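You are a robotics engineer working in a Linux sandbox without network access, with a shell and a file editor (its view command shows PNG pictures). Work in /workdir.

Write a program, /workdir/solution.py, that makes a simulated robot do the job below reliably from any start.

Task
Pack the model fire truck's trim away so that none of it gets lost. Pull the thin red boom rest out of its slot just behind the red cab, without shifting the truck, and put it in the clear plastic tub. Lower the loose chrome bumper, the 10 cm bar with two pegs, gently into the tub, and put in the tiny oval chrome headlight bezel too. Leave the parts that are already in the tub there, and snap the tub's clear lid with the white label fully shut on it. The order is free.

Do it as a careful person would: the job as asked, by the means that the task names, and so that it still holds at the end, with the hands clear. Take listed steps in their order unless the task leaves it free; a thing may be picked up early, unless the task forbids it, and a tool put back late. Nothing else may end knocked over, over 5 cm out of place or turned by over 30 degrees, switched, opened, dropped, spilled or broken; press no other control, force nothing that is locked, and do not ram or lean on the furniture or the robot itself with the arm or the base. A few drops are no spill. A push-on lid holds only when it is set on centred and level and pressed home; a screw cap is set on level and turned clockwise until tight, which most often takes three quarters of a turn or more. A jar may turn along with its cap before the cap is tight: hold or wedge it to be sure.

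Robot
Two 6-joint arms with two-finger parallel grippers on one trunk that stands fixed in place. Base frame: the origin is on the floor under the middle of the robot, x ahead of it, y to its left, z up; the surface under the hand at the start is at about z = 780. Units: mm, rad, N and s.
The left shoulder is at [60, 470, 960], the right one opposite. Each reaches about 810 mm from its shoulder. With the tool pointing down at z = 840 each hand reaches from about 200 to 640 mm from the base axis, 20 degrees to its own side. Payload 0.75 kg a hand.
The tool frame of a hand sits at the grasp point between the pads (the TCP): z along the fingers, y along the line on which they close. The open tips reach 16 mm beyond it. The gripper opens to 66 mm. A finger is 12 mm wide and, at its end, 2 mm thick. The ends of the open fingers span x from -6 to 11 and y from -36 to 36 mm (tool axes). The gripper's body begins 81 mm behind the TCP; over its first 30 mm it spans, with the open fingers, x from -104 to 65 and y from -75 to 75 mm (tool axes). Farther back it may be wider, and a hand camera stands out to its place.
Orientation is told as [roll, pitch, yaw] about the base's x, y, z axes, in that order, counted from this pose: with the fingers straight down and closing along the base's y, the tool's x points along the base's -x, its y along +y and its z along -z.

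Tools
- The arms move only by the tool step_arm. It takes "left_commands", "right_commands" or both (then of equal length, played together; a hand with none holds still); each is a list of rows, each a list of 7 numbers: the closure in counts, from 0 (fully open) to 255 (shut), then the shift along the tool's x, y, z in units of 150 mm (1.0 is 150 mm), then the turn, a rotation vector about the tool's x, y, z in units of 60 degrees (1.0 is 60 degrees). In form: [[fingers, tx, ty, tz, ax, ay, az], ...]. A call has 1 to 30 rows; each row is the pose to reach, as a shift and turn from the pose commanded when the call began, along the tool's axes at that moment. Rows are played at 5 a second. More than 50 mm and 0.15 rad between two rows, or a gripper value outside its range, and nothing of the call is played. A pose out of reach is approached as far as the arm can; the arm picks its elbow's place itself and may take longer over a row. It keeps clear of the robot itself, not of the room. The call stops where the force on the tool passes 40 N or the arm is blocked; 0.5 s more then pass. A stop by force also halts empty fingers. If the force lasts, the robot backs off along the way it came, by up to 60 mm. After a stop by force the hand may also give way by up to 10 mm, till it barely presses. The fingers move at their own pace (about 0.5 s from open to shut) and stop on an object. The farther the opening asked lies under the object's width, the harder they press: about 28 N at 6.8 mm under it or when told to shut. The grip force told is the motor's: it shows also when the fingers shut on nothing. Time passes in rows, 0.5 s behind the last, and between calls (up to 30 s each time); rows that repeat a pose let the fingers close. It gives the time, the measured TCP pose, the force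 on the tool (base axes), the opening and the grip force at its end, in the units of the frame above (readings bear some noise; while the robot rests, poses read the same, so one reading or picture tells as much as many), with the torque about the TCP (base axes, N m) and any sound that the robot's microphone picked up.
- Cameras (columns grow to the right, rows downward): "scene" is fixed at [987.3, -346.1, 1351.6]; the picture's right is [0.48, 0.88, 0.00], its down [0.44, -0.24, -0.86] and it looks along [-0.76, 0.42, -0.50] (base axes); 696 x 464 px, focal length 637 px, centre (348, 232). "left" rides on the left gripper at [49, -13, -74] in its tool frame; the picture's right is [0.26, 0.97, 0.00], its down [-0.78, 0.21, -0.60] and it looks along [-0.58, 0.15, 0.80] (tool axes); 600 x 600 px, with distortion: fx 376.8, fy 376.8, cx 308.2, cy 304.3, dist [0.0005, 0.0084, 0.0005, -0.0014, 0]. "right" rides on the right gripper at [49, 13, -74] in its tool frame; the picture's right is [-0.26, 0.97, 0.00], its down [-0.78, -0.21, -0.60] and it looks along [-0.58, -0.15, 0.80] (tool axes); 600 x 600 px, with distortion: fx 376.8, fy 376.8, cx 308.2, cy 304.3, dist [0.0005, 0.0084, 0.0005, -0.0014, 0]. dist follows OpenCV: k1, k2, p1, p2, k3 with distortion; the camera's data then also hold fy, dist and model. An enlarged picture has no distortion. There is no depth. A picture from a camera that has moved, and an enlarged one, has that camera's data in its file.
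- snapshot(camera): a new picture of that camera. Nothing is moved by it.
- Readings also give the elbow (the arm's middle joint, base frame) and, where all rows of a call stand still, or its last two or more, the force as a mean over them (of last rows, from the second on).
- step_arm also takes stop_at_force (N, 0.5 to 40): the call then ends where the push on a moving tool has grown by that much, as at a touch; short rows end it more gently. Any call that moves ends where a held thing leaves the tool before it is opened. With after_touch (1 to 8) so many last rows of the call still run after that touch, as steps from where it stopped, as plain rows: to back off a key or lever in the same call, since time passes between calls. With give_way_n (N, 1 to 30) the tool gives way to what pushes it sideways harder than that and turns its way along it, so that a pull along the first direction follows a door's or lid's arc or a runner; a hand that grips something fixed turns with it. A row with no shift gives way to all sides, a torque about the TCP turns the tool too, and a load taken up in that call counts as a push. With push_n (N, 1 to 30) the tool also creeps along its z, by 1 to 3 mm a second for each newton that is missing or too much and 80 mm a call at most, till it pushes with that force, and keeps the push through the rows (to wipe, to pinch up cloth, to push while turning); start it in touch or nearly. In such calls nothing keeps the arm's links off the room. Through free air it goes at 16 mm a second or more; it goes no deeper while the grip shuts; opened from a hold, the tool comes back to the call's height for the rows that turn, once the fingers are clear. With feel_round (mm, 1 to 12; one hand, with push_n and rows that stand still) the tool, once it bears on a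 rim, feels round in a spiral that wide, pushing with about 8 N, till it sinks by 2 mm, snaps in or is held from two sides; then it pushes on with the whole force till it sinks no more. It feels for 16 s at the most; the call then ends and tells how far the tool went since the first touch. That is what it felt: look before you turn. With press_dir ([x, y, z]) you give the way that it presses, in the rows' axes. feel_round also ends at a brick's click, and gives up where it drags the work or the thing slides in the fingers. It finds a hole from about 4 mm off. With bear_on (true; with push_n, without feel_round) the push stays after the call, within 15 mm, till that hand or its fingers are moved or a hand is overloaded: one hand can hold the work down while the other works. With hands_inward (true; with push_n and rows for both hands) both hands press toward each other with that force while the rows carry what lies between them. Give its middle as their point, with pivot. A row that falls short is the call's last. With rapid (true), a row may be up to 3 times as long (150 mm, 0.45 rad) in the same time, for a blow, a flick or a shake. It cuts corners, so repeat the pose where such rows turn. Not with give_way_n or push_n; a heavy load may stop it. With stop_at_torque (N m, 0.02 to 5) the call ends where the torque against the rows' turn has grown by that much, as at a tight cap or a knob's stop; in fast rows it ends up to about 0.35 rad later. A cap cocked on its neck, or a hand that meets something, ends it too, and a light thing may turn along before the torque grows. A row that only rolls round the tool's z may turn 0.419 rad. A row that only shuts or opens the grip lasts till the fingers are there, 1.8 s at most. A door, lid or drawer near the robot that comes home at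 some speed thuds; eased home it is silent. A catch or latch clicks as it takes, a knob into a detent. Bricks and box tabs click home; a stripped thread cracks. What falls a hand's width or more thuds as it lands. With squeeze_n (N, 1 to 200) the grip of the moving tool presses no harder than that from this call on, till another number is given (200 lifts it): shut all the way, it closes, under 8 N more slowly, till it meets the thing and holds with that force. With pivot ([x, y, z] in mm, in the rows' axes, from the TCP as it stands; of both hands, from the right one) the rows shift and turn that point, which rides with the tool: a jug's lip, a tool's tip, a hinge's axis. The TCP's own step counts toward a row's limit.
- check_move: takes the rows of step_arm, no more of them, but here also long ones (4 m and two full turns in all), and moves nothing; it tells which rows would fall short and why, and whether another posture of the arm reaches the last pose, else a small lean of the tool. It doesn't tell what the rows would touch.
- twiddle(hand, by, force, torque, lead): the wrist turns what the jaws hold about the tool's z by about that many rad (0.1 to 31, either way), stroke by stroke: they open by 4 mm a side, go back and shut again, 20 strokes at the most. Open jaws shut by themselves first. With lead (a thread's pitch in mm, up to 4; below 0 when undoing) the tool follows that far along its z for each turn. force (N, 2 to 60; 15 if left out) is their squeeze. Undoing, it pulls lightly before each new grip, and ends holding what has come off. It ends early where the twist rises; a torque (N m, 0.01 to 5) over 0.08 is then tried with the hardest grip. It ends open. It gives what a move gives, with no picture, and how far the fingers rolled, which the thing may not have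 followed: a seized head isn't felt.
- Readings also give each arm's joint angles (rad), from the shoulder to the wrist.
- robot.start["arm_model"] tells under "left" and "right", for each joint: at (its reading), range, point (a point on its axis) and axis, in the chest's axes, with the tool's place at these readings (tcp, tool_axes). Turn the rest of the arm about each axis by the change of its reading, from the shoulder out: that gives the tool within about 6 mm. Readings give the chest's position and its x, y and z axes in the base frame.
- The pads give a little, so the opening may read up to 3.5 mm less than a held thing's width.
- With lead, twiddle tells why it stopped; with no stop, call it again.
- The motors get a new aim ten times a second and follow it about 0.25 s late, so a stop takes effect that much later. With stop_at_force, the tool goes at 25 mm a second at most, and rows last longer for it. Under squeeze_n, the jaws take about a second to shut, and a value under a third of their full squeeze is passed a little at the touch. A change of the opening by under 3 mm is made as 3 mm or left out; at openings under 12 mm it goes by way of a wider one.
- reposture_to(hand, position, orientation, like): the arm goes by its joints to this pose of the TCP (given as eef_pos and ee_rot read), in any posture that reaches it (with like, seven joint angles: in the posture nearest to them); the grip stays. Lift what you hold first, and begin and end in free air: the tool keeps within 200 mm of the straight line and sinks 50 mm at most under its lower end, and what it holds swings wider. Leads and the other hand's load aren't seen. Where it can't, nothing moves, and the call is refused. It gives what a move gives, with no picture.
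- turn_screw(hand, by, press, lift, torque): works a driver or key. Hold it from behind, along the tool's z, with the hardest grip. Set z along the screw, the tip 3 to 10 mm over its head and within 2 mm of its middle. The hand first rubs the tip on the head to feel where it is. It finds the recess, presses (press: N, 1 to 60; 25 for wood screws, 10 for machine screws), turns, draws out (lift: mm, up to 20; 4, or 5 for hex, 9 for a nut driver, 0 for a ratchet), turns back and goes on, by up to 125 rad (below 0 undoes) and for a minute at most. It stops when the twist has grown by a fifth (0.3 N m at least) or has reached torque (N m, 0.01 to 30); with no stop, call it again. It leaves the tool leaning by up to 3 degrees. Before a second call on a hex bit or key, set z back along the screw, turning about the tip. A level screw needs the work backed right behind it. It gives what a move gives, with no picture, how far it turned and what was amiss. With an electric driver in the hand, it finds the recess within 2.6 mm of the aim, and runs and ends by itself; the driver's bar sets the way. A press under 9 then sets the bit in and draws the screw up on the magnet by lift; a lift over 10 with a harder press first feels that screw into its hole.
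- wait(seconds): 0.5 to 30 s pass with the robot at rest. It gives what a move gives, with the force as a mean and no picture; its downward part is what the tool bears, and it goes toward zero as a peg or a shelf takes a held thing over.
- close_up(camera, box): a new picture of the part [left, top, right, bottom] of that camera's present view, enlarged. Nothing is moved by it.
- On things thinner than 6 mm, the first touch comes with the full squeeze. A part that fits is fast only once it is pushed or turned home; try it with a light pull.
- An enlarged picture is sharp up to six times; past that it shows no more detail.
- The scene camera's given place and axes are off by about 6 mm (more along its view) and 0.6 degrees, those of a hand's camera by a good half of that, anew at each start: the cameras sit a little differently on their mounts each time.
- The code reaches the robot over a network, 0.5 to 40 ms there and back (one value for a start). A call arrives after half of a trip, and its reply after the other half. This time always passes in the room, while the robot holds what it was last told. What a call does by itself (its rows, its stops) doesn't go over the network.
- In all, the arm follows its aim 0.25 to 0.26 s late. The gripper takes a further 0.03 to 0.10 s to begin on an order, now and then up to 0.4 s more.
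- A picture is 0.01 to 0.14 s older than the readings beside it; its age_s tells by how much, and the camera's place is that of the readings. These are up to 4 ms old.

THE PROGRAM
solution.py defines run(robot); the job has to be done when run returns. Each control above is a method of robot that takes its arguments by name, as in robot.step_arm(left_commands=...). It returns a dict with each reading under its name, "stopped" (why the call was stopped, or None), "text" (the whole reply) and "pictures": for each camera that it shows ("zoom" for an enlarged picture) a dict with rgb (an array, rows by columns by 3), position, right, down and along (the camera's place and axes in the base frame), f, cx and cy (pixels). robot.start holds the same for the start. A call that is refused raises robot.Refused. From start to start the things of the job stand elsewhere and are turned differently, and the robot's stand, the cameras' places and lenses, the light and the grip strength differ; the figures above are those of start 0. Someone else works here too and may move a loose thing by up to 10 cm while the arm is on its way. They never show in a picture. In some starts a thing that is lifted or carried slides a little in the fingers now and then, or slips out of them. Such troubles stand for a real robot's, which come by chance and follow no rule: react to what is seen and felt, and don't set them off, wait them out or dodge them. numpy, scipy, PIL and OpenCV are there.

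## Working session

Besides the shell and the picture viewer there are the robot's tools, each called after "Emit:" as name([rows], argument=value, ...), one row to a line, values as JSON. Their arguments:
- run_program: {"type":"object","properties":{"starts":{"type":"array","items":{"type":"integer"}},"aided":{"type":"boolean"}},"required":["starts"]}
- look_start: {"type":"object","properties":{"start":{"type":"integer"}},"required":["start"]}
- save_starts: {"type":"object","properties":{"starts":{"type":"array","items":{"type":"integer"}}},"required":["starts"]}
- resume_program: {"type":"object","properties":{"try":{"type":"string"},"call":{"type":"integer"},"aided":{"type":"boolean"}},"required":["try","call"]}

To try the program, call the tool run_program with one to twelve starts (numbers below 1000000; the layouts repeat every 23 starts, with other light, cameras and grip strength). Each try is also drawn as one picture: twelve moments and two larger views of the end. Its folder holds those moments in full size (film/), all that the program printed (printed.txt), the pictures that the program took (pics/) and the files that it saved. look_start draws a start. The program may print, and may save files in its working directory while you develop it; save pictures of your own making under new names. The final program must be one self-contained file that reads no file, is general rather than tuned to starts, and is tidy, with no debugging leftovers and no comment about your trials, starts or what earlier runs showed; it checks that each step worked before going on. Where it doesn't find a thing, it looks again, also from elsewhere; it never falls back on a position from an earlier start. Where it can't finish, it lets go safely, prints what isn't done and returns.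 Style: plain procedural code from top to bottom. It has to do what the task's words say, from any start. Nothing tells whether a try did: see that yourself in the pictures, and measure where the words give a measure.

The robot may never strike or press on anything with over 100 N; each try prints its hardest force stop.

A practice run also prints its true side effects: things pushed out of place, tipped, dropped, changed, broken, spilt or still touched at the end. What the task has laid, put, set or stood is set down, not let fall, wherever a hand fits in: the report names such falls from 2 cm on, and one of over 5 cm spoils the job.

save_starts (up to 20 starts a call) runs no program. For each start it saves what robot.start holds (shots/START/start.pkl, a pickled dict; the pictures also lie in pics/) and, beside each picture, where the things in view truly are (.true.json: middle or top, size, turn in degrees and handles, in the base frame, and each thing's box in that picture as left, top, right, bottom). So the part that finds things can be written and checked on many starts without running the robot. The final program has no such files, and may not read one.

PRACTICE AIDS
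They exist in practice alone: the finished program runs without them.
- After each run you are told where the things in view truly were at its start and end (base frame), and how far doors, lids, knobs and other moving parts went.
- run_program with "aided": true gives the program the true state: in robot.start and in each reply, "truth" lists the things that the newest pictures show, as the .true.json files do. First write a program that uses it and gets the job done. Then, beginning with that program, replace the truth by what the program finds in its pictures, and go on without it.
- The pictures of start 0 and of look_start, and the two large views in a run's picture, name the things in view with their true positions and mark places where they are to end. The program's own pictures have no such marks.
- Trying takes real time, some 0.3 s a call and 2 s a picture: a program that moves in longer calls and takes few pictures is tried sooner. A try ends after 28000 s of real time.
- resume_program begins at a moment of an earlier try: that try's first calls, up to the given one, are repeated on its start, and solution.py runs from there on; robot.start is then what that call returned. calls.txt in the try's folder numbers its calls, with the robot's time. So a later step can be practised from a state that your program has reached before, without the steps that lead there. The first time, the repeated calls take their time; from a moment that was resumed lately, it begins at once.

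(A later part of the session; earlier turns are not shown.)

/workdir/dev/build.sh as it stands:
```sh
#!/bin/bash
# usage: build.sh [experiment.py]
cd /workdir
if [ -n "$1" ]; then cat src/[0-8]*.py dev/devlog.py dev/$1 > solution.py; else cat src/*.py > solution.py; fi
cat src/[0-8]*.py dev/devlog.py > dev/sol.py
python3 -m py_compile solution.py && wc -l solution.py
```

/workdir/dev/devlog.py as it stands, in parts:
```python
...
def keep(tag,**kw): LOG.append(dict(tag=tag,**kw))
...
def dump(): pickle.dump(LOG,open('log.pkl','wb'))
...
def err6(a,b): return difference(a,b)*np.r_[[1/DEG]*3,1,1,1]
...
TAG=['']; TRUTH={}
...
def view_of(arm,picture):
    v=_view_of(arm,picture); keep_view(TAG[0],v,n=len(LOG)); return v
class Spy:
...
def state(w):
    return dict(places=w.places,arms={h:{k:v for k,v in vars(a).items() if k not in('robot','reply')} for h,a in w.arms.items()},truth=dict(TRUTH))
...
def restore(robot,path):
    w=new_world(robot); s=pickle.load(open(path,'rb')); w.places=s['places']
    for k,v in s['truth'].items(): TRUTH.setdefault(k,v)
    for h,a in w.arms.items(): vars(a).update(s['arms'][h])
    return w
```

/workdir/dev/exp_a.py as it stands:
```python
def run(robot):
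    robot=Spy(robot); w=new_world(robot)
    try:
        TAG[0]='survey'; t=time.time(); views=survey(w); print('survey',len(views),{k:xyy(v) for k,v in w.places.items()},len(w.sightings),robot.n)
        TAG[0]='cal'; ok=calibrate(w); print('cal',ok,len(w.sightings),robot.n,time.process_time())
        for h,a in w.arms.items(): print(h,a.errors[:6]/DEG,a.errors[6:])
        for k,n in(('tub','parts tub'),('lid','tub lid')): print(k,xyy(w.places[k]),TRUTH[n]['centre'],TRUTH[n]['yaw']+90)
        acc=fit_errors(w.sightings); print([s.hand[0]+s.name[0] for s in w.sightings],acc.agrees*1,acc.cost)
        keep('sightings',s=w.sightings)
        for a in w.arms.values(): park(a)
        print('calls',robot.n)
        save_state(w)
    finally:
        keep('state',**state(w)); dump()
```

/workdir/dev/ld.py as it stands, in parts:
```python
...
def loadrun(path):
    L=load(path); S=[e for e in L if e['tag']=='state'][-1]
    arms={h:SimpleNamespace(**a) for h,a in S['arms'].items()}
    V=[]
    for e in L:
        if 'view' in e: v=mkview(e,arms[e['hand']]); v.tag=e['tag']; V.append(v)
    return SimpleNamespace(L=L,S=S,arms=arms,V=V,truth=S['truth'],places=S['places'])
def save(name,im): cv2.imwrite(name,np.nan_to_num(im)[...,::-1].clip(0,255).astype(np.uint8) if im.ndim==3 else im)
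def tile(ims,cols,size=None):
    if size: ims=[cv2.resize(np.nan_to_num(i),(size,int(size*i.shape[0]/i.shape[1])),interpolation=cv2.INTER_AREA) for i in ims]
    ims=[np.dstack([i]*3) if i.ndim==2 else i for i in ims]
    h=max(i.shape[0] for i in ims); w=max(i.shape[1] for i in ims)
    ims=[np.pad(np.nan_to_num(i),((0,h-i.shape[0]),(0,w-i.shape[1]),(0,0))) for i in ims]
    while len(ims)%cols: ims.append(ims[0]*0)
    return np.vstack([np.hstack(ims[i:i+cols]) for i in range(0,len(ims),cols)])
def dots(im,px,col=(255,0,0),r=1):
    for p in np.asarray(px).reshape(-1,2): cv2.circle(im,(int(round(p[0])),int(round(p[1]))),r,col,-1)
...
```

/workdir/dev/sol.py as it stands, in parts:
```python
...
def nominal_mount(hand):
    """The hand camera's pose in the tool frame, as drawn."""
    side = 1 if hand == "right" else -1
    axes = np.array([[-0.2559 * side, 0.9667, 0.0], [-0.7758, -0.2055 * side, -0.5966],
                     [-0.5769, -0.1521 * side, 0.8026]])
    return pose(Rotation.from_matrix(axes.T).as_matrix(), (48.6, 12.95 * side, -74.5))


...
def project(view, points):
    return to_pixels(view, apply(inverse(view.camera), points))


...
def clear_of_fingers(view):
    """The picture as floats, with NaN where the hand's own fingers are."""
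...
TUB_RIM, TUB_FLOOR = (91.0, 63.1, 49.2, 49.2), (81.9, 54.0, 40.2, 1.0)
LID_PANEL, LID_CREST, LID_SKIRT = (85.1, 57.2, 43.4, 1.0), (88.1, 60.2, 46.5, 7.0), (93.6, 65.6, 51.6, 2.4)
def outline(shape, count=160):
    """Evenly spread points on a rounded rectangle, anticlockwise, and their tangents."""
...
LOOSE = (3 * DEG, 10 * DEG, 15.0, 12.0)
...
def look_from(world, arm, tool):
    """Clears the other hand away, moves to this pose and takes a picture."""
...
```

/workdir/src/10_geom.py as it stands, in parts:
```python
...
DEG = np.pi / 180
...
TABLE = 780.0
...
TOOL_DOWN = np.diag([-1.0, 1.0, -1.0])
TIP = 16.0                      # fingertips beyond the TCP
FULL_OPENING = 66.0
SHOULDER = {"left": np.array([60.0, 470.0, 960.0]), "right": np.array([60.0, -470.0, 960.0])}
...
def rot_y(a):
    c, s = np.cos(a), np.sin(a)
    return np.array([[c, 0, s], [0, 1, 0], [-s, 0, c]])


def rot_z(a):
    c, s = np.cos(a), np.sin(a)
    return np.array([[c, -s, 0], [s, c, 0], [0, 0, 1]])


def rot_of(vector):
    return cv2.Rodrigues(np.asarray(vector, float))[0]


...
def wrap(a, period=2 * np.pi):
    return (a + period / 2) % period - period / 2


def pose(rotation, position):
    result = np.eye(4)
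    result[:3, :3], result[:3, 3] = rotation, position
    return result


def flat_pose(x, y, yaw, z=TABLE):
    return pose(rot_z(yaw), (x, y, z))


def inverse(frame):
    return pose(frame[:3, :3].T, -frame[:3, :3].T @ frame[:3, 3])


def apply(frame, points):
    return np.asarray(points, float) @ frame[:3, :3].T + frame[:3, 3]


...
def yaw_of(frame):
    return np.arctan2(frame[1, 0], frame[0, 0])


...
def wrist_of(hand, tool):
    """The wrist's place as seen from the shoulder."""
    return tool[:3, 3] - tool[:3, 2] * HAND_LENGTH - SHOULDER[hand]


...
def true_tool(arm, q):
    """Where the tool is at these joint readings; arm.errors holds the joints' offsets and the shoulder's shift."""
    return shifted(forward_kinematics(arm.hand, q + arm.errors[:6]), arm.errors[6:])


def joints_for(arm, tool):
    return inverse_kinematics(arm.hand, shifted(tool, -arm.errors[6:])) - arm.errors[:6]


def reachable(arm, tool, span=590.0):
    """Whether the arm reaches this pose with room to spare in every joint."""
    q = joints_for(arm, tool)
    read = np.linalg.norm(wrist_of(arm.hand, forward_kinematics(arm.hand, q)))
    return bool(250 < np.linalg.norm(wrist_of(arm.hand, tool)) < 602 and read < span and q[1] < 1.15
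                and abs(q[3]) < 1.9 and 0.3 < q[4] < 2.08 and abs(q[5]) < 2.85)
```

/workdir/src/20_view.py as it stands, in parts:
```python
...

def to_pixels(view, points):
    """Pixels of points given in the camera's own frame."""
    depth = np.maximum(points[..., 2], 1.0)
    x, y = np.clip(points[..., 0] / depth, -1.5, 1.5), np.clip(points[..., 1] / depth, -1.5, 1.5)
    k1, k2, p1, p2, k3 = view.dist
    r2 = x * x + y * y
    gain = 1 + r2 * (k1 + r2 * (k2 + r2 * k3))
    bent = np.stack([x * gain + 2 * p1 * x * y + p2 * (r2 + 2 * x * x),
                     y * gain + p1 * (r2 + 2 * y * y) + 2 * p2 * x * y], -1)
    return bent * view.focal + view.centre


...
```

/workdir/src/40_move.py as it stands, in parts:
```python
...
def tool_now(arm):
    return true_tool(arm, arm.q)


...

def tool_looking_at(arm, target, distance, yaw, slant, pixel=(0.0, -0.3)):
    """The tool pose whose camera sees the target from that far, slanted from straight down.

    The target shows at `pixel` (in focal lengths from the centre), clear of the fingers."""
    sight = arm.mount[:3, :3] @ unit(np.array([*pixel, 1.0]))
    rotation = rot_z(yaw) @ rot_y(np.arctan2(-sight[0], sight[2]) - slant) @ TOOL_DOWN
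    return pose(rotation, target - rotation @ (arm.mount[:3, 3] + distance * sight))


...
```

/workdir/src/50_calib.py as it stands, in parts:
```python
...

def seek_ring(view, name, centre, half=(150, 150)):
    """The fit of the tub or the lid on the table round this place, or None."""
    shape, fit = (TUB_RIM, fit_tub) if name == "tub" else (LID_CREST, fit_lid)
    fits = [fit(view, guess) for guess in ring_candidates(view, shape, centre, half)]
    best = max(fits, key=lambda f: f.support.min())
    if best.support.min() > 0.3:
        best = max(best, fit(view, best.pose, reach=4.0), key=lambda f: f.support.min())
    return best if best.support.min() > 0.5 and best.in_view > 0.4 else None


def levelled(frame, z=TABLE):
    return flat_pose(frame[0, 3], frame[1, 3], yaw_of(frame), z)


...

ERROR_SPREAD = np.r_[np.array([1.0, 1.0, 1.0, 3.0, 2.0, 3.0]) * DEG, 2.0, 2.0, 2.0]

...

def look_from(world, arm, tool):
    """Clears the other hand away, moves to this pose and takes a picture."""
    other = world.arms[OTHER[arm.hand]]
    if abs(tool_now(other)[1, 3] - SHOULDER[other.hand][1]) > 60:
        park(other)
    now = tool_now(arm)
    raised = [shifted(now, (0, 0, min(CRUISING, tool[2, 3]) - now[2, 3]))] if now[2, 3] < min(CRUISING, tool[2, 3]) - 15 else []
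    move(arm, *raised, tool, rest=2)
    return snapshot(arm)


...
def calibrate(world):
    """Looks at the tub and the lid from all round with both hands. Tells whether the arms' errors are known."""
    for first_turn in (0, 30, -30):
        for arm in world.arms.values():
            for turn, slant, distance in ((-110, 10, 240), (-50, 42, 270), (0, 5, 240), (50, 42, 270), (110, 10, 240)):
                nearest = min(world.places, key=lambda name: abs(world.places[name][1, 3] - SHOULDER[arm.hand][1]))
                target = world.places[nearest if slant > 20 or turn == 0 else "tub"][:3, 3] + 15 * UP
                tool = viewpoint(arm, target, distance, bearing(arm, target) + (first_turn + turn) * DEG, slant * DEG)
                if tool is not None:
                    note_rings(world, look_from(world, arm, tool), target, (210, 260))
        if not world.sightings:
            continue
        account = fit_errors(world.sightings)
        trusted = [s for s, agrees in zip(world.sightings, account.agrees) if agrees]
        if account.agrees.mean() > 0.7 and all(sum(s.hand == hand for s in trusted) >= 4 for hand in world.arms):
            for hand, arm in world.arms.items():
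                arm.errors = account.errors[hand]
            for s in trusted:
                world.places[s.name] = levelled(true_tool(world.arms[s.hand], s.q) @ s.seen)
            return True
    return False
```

```bash
cd /workdir/dev; cat > t9.py <<'EOF'
from ld import *
import sys
for r in sys.argv[1:]:
    R=loadrun(r); S=[e for e in R.L if e['tag']=='sightings'][0]['s']
    for s in S:
        f=true_tool(R.arms[s.hand],s.q)@s.seen
        sd=np.sqrt(np.diag(np.linalg.inv(s.weight.T@s.weight)))*np.r_[[1/DEG]*3,1,1,1]
        print(s.hand[0],s.name,np.r_[-f[1,2]/DEG,f[0,2]/DEG,wrap(yaw_of(f),np.pi)/DEG,f[:3,3]],'sd',sd,'q',s.q)
    for h,a in R.arms.items(): print(h,err6(a.mount,nominal_mount(h)),a.mount_known)
R=loadrun(sys.argv[1])
save('m1.png',tile([clear_of_fingers(v) for v in R.V],6,300))
EOF
python3 t9.py 009_start0
```

```text
l tub [ -0.24   0.19 -34.02 409.01  40.39 779.74] sd [0.26 0.27 0.19 0.61 0.6  0.54] q [-1.07  0.57  0.87  0.02  1.7  -1.07]
r lid [  -0.01    0.54    0.08  374.98 -151.54  780.64] sd [0.59 0.36 0.2  0.6  0.6  0.54] q [0.73 0.22 1.38 0.11 1.66 0.73]
r tub [  0.17   0.27 -34.01 408.61  40.22 780.03] sd [0.26 0.26 0.18 0.61 0.6  0.53] q [ 1.08  0.53  0.92 -0.01  1.68  1.08]
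r lid [   0.17    0.05    0.14  375.   -150.35  779.71] sd [0.29 0.3  0.23 0.6  0.62 0.62] q [ 1.08  0.53  0.92 -0.01  1.68  1.08]
l tub [  0.18  -0.23 -34.13 408.27  40.02 780.38] sd [0.27 0.27 0.16 0.6  0.6  0.51] q [-0.97  0.6   1.09  0.16  1.42  1.83]
l tub [  0.37  -0.14 -34.13 408.45  40.34 780.42] sd [0.26 0.26 0.17 0.6  0.61 0.51] q [-0.6   0.41  1.44 -0.4   1.16  1.31]
l lid [   1.07   -0.02   -0.3   375.45 -150.04  780.53] sd [0.27 0.29 0.43 0.61 0.75 0.57] q [-0.6   0.41  1.44 -0.4   1.16  1.31]
l tub [  1.16   2.22 -34.23 412.03  38.4  779.14] sd [0.27 0.26 0.18 0.61 0.6  0.52] q [-0.89  0.52  1.22 -0.    1.3  -0.01]
l tub [ -0.26   0.2  -34.17 408.9   40.21 780.08] sd [0.25 0.26 0.17 0.61 0.6  0.51] q [-1.19  0.48  1.33  0.4   1.2  -1.31]
l tub [ -0.08   0.01 -33.95 408.58  40.34 779.82] sd [0.26 0.27 0.16 0.6  0.6  0.51] q [-0.74  0.78  0.79 -0.33  1.51 -1.75]
r tub [ -0.01  -0.51 -34.12 408.71  40.42 779.57] sd [0.26 0.27 0.16 0.6  0.6  0.5 ] q [0.89 0.75 0.83 0.18 1.29 2.53]
r lid [  -0.24   -0.62    0.47  374.96 -149.52  779.77] sd [0.27 0.29 0.23 0.6  0.62 0.54] q [0.89 0.75 0.83 0.18 1.29 2.53]
r lid [   0.35    0.16    0.59  375.99 -150.09  779.77] sd [0.27 0.26 0.17 0.61 0.6  0.52] q [ 1.21  0.11  1.89 -0.43  1.06  1.47]
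r lid [  -0.34    0.57    0.04  374.99 -152.34  780.47] sd [0.39 0.32 0.17 0.61 0.6  0.52] q [0.81 0.47 1.31 0.01 1.62 0.  ]
r lid [   2.29    1.29    0.75  378.07 -146.78  769.93] sd [0.31 0.35 0.28 0.67 0.7  0.65] q [ 0.43  0.06  1.95  0.44  1.06 -1.49]
r tub [ -0.25  -0.53 -34.19 409.41  39.91 780.43] sd [0.27 0.27 0.16 0.6  0.6  0.5 ] q [ 1.07  0.75  0.84 -0.22  1.27 -2.49]
left [ 0.47  0.24 -0.34  1.81  0.51 -1.89] True
right [-0.52 -0.26  0.17 -1.38  3.12 -1.52] True
```

View /workdir/dev/m1.png

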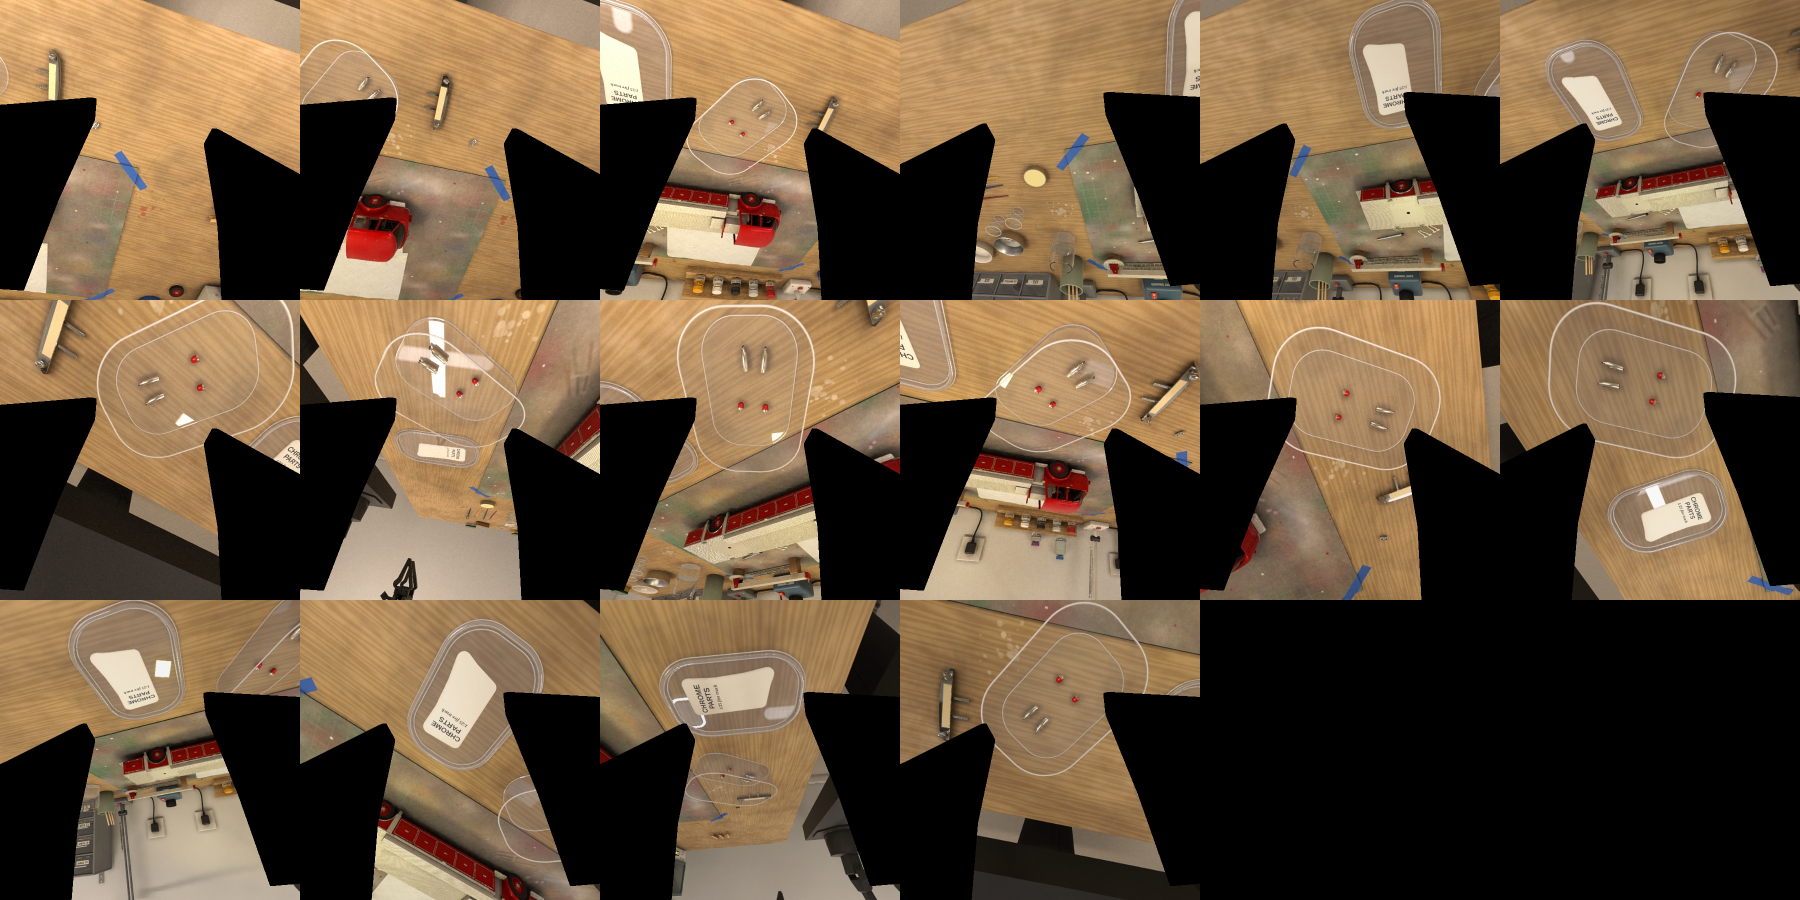

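```bash
cd /workdir/dev; cat > t10.py <<'EOF'
from ld import *
R=loadrun('009_start0'); ims=[]
for i,name in((8,'tub'),(14,'lid'),(7,'lid'),(12,'lid'),(13,'lid')):
    v=R.V[i]; fit=fit_tub if name=='tub' else fit_lid
    for slack,reach in((LOOSE,8),(LOOSE,3),((.5*DEG,2*DEG,5,1),3)):
        f=fit(v,R.places[name],slack,reach); F=f.pose
        print(i,name,np.r_[-F[1,2]/DEG,F[0,2]/DEG,wrap(yaw_of(F),np.pi)/DEG,F[:3,3]],f.support,round(f.in_view,2))
    if i in(8,14):
        im=cv2.resize(v.rgb,None,fx=2,fy=2,interpolation=cv2.INTER_CUBIC)
        for sh in([TUB_RIM,TUB_FLOOR] if name=='tub' else [LID_PANEL,LID_CREST]):
            dots(im,project(v,apply(F,outline(sh,40)[0]))*2+.5,(0,0,255),1)
        ims.append(im[:750,100:1000])
save('m1.png',tile(ims,2))
EOF
python3 t10.py
```

```text
8 tub [ -0.08  -0.25 -34.05 409.12  40.44 780.  ] [0.91 1.  ] 0.96
8 tub [ -0.08  -0.25 -34.05 409.12  40.44 780.  ] [0.9 1. ] 0.96
8 tub [ -0.08  -0.24 -34.05 409.12  40.44 780.  ] [0.9 1. ] 0.96
14 lid [  -0.51    0.83    0.36  373.37 -152.89  778.58] [0.92 0.78] 0.95
14 lid [  -0.51    0.83    0.36  373.38 -152.89  778.58] [0.92 0.78] 0.95
14 lid [  -0.49    0.72    0.28  373.34 -152.88  778.59] [0.92 0.77] 0.95
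7 lid [   1.06   -0.03   -0.26  375.44 -150.07  780.52] [0.86 0.61] 1.0
7 lid [   1.06   -0.02   -0.28  375.46 -150.07  780.51] [0.86 0.61] 1.0
7 lid [   0.97   -0.01   -0.24  375.44 -150.3   780.34] [0.85 0.61] 1.0
12 lid [   0.35    0.16    0.6   375.99 -150.08  779.77] [0.88 0.92] 1.0
12 lid [   0.02    0.47    0.57  376.82 -150.01  779.57] [0.67 0.63] 1.0
12 lid [   0.33    0.16    0.6   375.99 -150.08  779.77] [0.88 0.92] 1.0
13 lid [  -0.29    0.6     0.03  375.   -152.35  780.48] [1.   0.94] 0.89
13 lid [  -0.29    0.6     0.03  375.   -152.35  780.48] [1.   0.94] 0.89
13 lid [  -0.19    0.5     0.03  374.97 -152.37  780.41] [1.   0.94] 0.89
```

View /workdir/dev/m1.png

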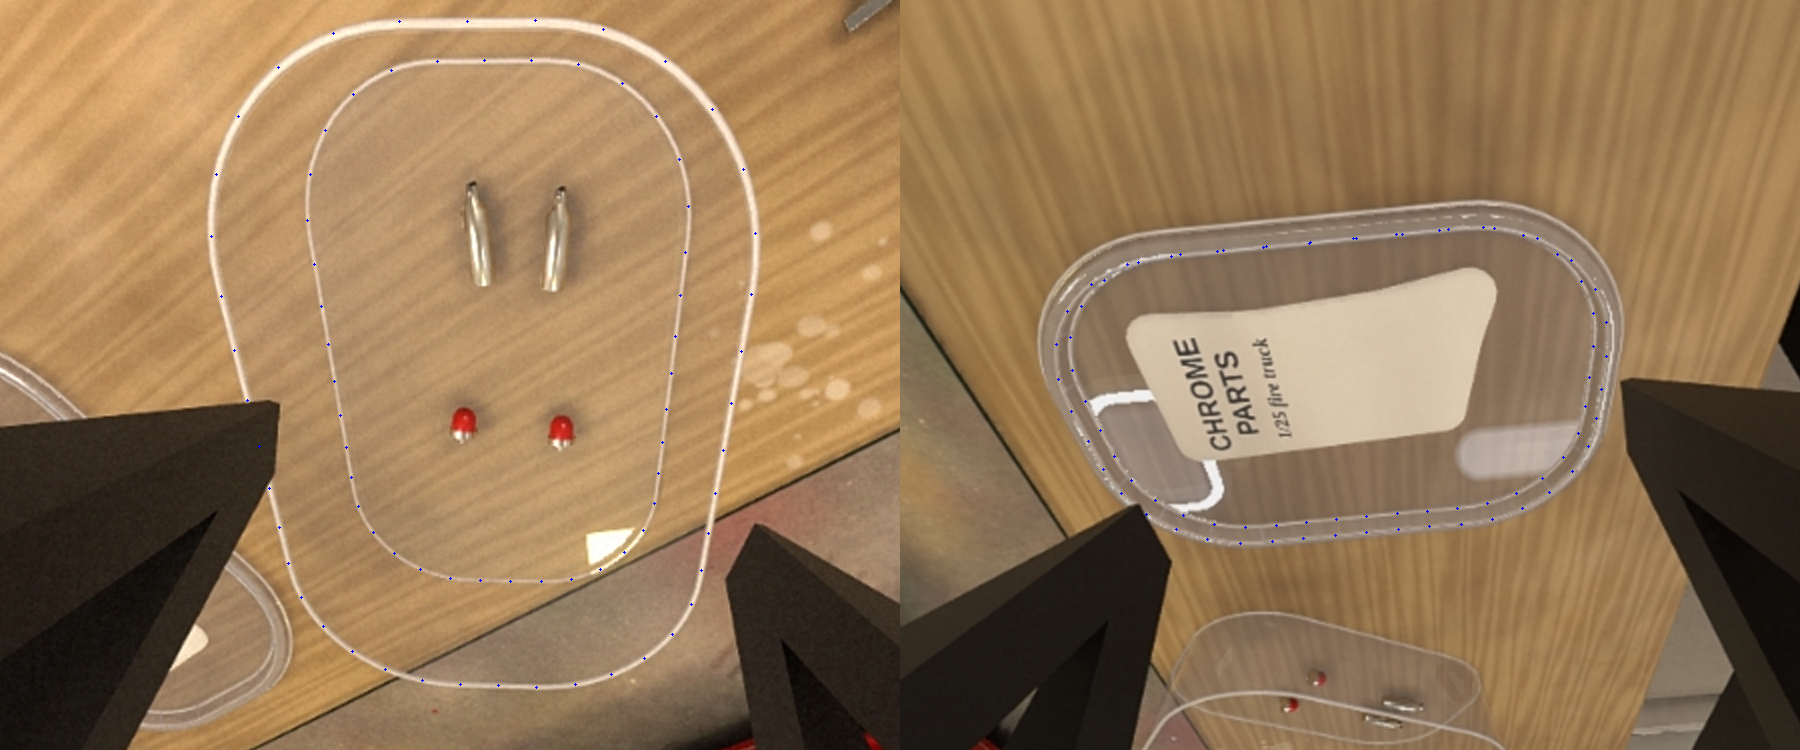

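```bash
cd /workdir; python3 - <<'EOF'
p='src/50_calib.py'; s=open(p).read()
a=s.index('ERROR_SPREAD ='); b=s.index('def look_from')
s=s[:a]+'''# For each arm: six joint offsets, the shoulder's shift and the camera's turn about the fingertips.
ERROR_SPREAD = np.r_[np.array([1.0, 1.0, 1.0, 3.0, 2.0, 3.0]) * DEG, 2.0, 2.0, 2.0, [0.35 * DEG] * 3]


def sighting_of(view, name, fit):
    model = np.diag([0.25 * DEG, 0.25 * DEG, 0.15 * DEG, 0.6, 0.6, 0.5]) ** 2
    spread = model + np.linalg.inv(fit.information + 1e-3 * np.eye(6))
    return SimpleNamespace(view=view, hand=view.arm.hand, name=name, seen=view.arm.mount @ inverse(view.camera) @ fit.pose,
                           weight=np.linalg.cholesky(np.linalg.inv(spread)).T, support=fit.support.min())


def camera_turn(errors):
    turn = rot_of(errors[9:])
    return pose(turn, PADS - turn @ PADS)


def solve_errors(sightings, spells):
    """Fits both arms' errors and one resting place for each spell; spells[i] names that of sighting i."""
    names = sorted(set(spells))

    def errors_in(values):
        return {"left": values[:12] * ERROR_SPREAD, "right": values[12:24] * ERROR_SPREAD}

    def placed(errors):
        turns = {hand: camera_turn(errors[hand]) for hand in errors}
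        return [true_tool(SimpleNamespace(hand=s.hand, errors=errors[s.hand][:9]), s.view.q) @ turns[s.hand] @ s.seen
                for s in sightings]

    def misfit(values):
        places = dict(zip(names, values[24:].reshape(-1, 3)))
        rows = []
        for s, spell, frame in zip(sightings, spells, placed(errors_in(values))):
            x, y, yaw = places[spell]
            rows.append(s.weight @ (-frame[1, 2], frame[0, 2], wrap(yaw_of(frame) - yaw, np.pi), *(frame[:3, 3] - (x, y, TABLE))))
        return np.r_[np.ravel(rows), values[:24]]

    firsts = [placed(errors_in(np.zeros(24)))[spells.index(name)] for name in names]
    values = np.r_[np.zeros(24), np.ravel([(f[0, 3], f[1, 3], yaw_of(f)) for f in firsts])]
    for loss, scale in (("soft_l1", 4.0), ("cauchy", 2.5)):
        result = least_squares(misfit, values, loss=loss, f_scale=scale, x_scale="jac", max_nfev=15, ftol=1e-3)
        values = result.x
    return SimpleNamespace(errors=errors_in(values), cost=result.cost,
                           places=[flat_pose(*values[24:].reshape(-1, 3)[names.index(spell)]) for spell in spells],
                           agrees=np.linalg.norm(result.fun[:-24].reshape(-1, 6), axis=1) < 5.0)


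def fit_errors(sightings):
    """The best account of the sightings, allowing that a thing was moved between two of them."""
    best = solve_errors(sightings, [(s.name, 0) for s in sightings])
    for name in ("tub", "lid"):
        own = [i for i, s in enumerate(sightings) if s.name == name]
        if np.sum(~best.agrees[own]) > 1:
            for cut in own[1:]:
                other = solve_errors(sightings, [(s.name, int(s.name == name and i >= cut)) for i, s in enumerate(sightings)])
                other.cost += 8.0
                best = min(best, other, key=lambda account: account.cost)
    return best


def settle_errors(world):
    """Gives the arms the errors that their sightings tell, fitting each picture anew with them."""
    for last in (False, True):
        account = fit_errors(world.sightings)
        for hand, arm in world.arms.items():
            arm.errors, arm.mount = account.errors[hand][:9], camera_turn(account.errors[hand]) @ arm.mount
        for i, (s, place) in enumerate(zip(world.sightings, account.places)):
            s.seen = camera_turn(account.errors[s.hand]) @ s.seen
            again = None if last else FIT[s.name](renewed(s.view), place, reach=4.0)
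            if again and again.support.min() > s.support:
                world.sightings[i] = sighting_of(s.view, s.name, again)
            world.places[s.name] = levelled(true_tool(s.view.arm, s.view.q) @ world.sightings[i].seen)
    hands = [s.hand for s, agrees in zip(world.sightings, account.agrees) if agrees]
    return account.agrees.mean() > 0.7 and all(hands.count(hand) >= 4 for hand in world.arms)


def note_rings(world, view, centre, half):
    """Notes the tub and the lid where this picture shows them."""
    for name in FIT:
        fit = seek_ring(view, name, centre, half)
        if fit:
            world.places[name] = levelled(fit.pose)
            if view.arm.mount_known and fit.in_view > 0.6:
                world.sightings.append(sighting_of(view, name, fit))


'''+s[b:]
a=s.index('        if not world.sightings:')
s=s[:a]+'''        if world.sightings and settle_errors(world):
            return True
    return False
'''
s=s.replace('''    shape, fit = (TUB_RIM, fit_tub) if name == "tub" else (LID_CREST, fit_lid)
''','''    shape, fit = TUB_RIM if name == "tub" else LID_CREST, FIT[name]
''').replace('''def seek_ring''','''FIT = {"tub": fit_tub, "lid": fit_lid}


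def seek_ring''')
open(p,'w').write(s)
p='src/20_view.py'; s=open(p).read()
s=s.replace('''def to_pixels''','''def renewed(view):
    """The view with its camera's place worked out from what is now known of the arm."""
    view.camera = true_tool(view.arm, view.q) @ view.arm.mount
    return view


def to_pixels''',1)
open(p,'w').write(s)
p='src/10_geom.py'; s=open(p).read()
s=s.replace('''FULL_OPENING = 66.0''','''PADS = np.array([3.0, 0.0, TIP])  # middle of the fingertips in the tool frame
FULL_OPENING = 66.0''',1)
open(p,'w').write(s)
EOF
dev/build.sh exp_a.py; cd dev; cat > t9.py <<'EOF'
from ld import *
import sys
for r in sys.argv[1:]:
    R=loadrun(r)
    for a in R.arms.values(): a.errors=np.zeros(9)
    w=SimpleNamespace(arms=R.arms,places={},sightings=[])
    for v in R.V: note_rings(w,renewed(v),np.array([380,np.clip(v.camera[1,3],-250,50),780]),(190,300))
    t=time.time(); m0={h:a.mount for h,a in R.arms.items()}; print(settle_errors(w),time.time()-t)
    for s in w.sightings:
        f=true_tool(R.arms[s.hand],s.view.q)@s.seen
        print(s.hand[0],s.name,np.r_[-f[1,2]/DEG,f[0,2]/DEG,wrap(yaw_of(f),np.pi)/DEG,f[:3,3]],round(s.support,2))
    for h,a in R.arms.items(): print(h,a.errors[:6]/DEG,a.errors[6:],err6(m0[h],nominal_mount(h)),err6(a.mount,nominal_mount(h)))
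EOF
python3 t9.py 009_start0 009_start10
```

```text
768 solution.py
True 1.1133997440338135
l tub [ -0.16   0.2  -33.75 410.92  41.31 779.62] 0.76
r lid [   0.01    0.26    0.41  377.76 -150.48  780.61] 0.93
r tub [  0.04   0.11 -33.75 411.01  40.99 779.9 ] 0.95
r lid [   0.03   -0.11    0.4   378.25 -149.73  779.92] 0.76
l tub [  0.21  -0.16 -33.85 410.06  40.73 780.2 ] 0.88
l tub [  0.37  -0.07 -33.86 410.34  40.94 780.39] 0.96
l lid [   1.06    0.06   -0.04  378.23 -149.59  780.54] 0.61
l tub [ -0.04  -0.23 -33.77 411.05  41.16 779.85] 0.9
l tub [ -0.21   0.2  -33.88 410.83  41.03 779.99] 0.92
l tub [  0.     0.07 -33.7  410.34  41.24 779.62] 1.0
r tub [  0.04  -0.15 -33.78 410.49  40.85 779.77] 0.96
r lid [  -0.19   -0.26    0.81  377.87 -149.29  780.  ] 0.76
r lid [   0.04   -0.01    0.45  378.17 -149.8   779.8 ] 0.89
r lid [   0.05    0.21    0.38  377.93 -150.28  780.09] 0.94
r lid [   0.3     0.15    0.37  377.93 -150.13  780.3 ] 0.78
r tub [  0.13   0.01 -33.83 410.62  41.4  779.97] 1.0
left [ 1.08 -0.16  0.32 -1.63  1.85  0.56] [ 0.53 -1.32 -0.47] [ 0.47  0.24 -0.34  1.81  0.51 -1.89] [ 0.46  0.21 -0.29  1.87  0.52 -1.86]
right [ 2.51  0.07 -0.13 -6.4  -0.25  2.67] [-0.53  1.32 -2.05] [-0.52 -0.26  0.17 -1.38  3.12 -1.52] [-0.07 -0.59  0.19 -0.87  3.86 -1.14]
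True 0.9099621772766113
r lid [  -0.34    0.03    0.08  384.63 -349.52  780.66] 0.91
r tub [   0.1     0.18   79.31  396.49 -156.34  779.8 ] 1.0
r lid [  -0.15    0.09   -0.09  384.73 -349.78  780.13] 0.65
r tub [   0.22    0.16   79.37  396.68 -156.1   779.61] 0.97
l tub [   0.04    0.04   79.32  396.42 -156.19  780.01] 0.96
l tub [  -0.03   -0.01   79.36  396.14 -156.06  780.  ] 0.89
l tub [   0.07    0.01   79.35  396.05 -156.05  779.92] 0.98
l tub [   0.02   -0.03   79.28  396.47 -156.39  780.1 ] 0.99
r tub [   0.14   -0.03   79.26  395.99 -156.37  779.79] 0.98
r lid [   0.14   -0.03    0.03  385.03 -349.98  779.97] 0.91
r lid [  -0.05   -0.09    0.07  384.85 -349.97  780.56] 0.95
r tub [  -0.16    0.01   79.34  396.07 -156.11  780.  ] 1.0
r lid [   0.17   -0.05    0.    384.77 -349.66  779.92] 0.91
r tub [   0.29   -0.15   79.31  396.18 -155.81  779.8 ] 1.0
left [ 1.02 -0.   -0.06 -2.09  0.1   2.89] [ 0.29  0.8  -0.34] [ 0.08 -0.06 -0.5  -1.16  2.97  0.2 ] [ 0.29 -0.43 -0.43 -0.55  3.35  0.45]
right [ 0.33 -0.16 -0.01 -0.43 -1.71  1.43] [-0.29 -0.8  -1.2 ] [-0.09  0.13 -0.08  1.78 -1.15 -3.34] [-0.06  0.1  -0.06  1.83 -1.08 -3.31]
```

```bash
cd /workdir; python3 - <<'EOF'
p='src/40_move.py'; s=open(p).read()
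s=s.replace('''def tool_looking_at''','''def close_up(view, point, half):
    """An enlarged picture, by the same camera at the same place, of what lies within `half` mm of a point."""
    middle = project(view, point)
    size = np.clip(half * view.focal[0] / apply(inverse(view.camera), point)[2], 50, 280)
    middle = np.clip(middle, size, np.array(view.rgb.shape[1::-1]) - size)
    box = [int(round(edge)) for edge in (*(middle - size), *(middle + size))]
    return view_of(view.arm, view.arm.robot.close_up(camera=view.arm.hand, box=box)["pictures"]["zoom"])


def tool_looking_at''',1)
open(p,'w').write(s)
EOF
cat > dev/exp_b.py <<'EOF'
def run(robot):
    robot=Spy(robot); w=restore(robot,'/workdir/runs/009_start0/state.pkl'); arm=w.arms['left']
    try:
        P=np.array([634,52,858.])
        for tilt,flip,at in((45,1,(590,70,960)),(50,1,(615,40,930)),(50,1,(615,95,930)),(25,0,(520,60,930)),(50,0,(570,20,910)),(50,0,(560,52,875))):
            g=pose(rot_y(-tilt*DEG)@TOOL_DOWN@rot_z(np.pi*flip),at)
            print(tilt,flip,at,reachable(arm,g),joints_for(arm,g),np.linalg.norm(wrist_of('left',g)))
            TAG[0]='wide'; v=look_from(w,arm,g); print(err6(tool_now(arm),g))
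            TAG[0]='zoom'; close_up(v,P,40)
    finally:
        keep('state',**state(w)); dump()
EOF
dev/build.sh exp_b.py; tail -3 runs/009_start0/calls.txt
```

```text
774 solution.py
38 81.3 s step_arm
39 86.1 s step_arm
40 90.0 s step_arm
```

Emit:
resume_program(try="009_start0", call=40, aided=true)

```text
start 0: the program ran to its end; ended at 115 s after 21 calls; force stops 0; side effects: none; picture: runs/010_start0/film.png
truly, at the start (base frame, mm): boom rest middle [638.0, 53.0, 854.0], turned -89.0 degrees; parts tub middle [414.0, 41.0, 805.0], turned -124.0 degrees; chrome bumper middle [376.0, 179.0, 792.0], turned -89.0 degrees; headlight bezel middle [433.0, 264.0, 782.0], turned -26.0 degrees; roof beacon middle [419.0, 23.0, 786.0], turned -128.0 degrees; tub lid middle [380.0, -150.0, 783.0], turned -90.0 degrees; model extinguisher middle [376.0, 61.0, 785.0], turned -118.0 degrees; roof beacon middle [439.0, 48.0, 786.0], turned -128.0 degrees; model extinguisher middle [389.0, 78.0, 785.0], turned -128.0 degrees; model fire truck middle [640.0, -49.0, 824.0], turned -89.0 degrees; rear left wheel middle [608.0, -175.0, 804.0], turned to -0.0 degrees (shut 0.0, open 360.0); front left wheel middle [595.0, 104.0, 804.0], turned to -0.0 degrees (shut 0.0, open 360.0); truck cab middle [637.0, 128.0, 841.0], turned -89.0 degrees; front right wheel middle [679.0, 106.0, 804.0], turned to -0.0 degrees (shut 0.0, open 360.0)
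truly, at the end (base frame, mm): boom rest middle [638.0, 53.0, 854.0], turned -89.0 degrees; parts tub middle [414.0, 41.0, 805.0], turned -124.0 degrees; chrome bumper middle [376.0, 179.0, 792.0], turned -89.0 degrees; headlight bezel middle [433.0, 264.0, 782.0], turned -26.0 degrees; front left wheel middle [595.0, 104.0, 804.0], turned to -0.0 degrees (shut 0.0, open 360.0); model fire truck middle [640.0, -49.0, 824.0], turned -89.0 degrees; truck cab middle [637.0, 128.0, 841.0], turned -89.0 degrees; front right wheel middle [679.0, 106.0, 804.0], turned to -0.0 degrees (shut 0.0, open 360.0); roof beacon middle [439.0, 48.0, 786.0], turned -128.0 degrees; roof beacon middle [419.0, 23.0, 786.0], turned -128.0 degrees; model extinguisher middle [376.0, 61.0, 785.0], turned -118.0 degrees; tub lid middle [380.0, -150.0, 783.0], turned -90.0 degrees; wax tin middle [555.0, -480.0, 787.0], turned -90.0 degrees; cement brush middle [545.0, -661.0, 783.0], turned -92.0 degrees; dusting brush middle [507.0, -684.0, 785.0], turned -89.0 degrees; wide paint brush middle [580.0, -662.0, 784.0], turned -86.0 degrees
truly, parts that move: rear left wheel turns from 0 (shut) to 360 (open) degrees: -0 at the start, -0 to -0 on the way, -0 at the end; front left wheel turns from 0 (shut) to 360 (open) degrees: -0 at the start, -0 to -0 on the way, -0 at the end; front right wheel turns from 0 (shut) to 360 (open) degrees: -0 at the start, -0 to -0 on the way, -0 at the end
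45 1 (590, 70, 960) True [-0.8  0.8  0.8  0.7  1.   2.1] 575.4418612368021
[ 0.4 -0.1 -0.  -2.3 -3.1 -1. ]
50 1 (615, 40, 930) False [-0.8  1.   0.5  0.7  1.   2.1] 596.8629599386494
[-0.1  0.2 -0.1  1.   0.3 -1.8]
50 1 (615, 95, 930) True [-0.8  0.8  1.   0.8  0.8  2. ] 558.5430985579588
[ 0.2  0.1 -0.3 -0.9 -1.4 -4.7]
25 0 (520, 60, 930) True [-0.8  0.8  0.8  0.4  1.2 -0.9] 576.1770398952747
[ 0.  -0.3 -0.2  0.1  0.7  5. ]
50 0 (570, 20, 910) True [-0.9  0.9  0.8  0.9  0.9 -1.2] 579.7840969250344
[-0.2  0.1  0.3 -0.2  0.6  0.1]
50 0 (560, 52, 875) True [-0.9  0.8  1.1  1.   0.8 -1.4] 545.0464383716019
[ 0.6  0.1 -0.1 -0.1 -1.3 -5.4]
```

```bash
cd /workdir/dev; python3 -c "
from ld import *
R=loadrun('010_start0'); save('m1.png',tile([v.rgb for v in R.V if v.tag=='zoom'],3)); save('m2.png',tile([v.rgb for v in R.V if v.tag=='wide'],3,400))"
```

```text
(no output)
```

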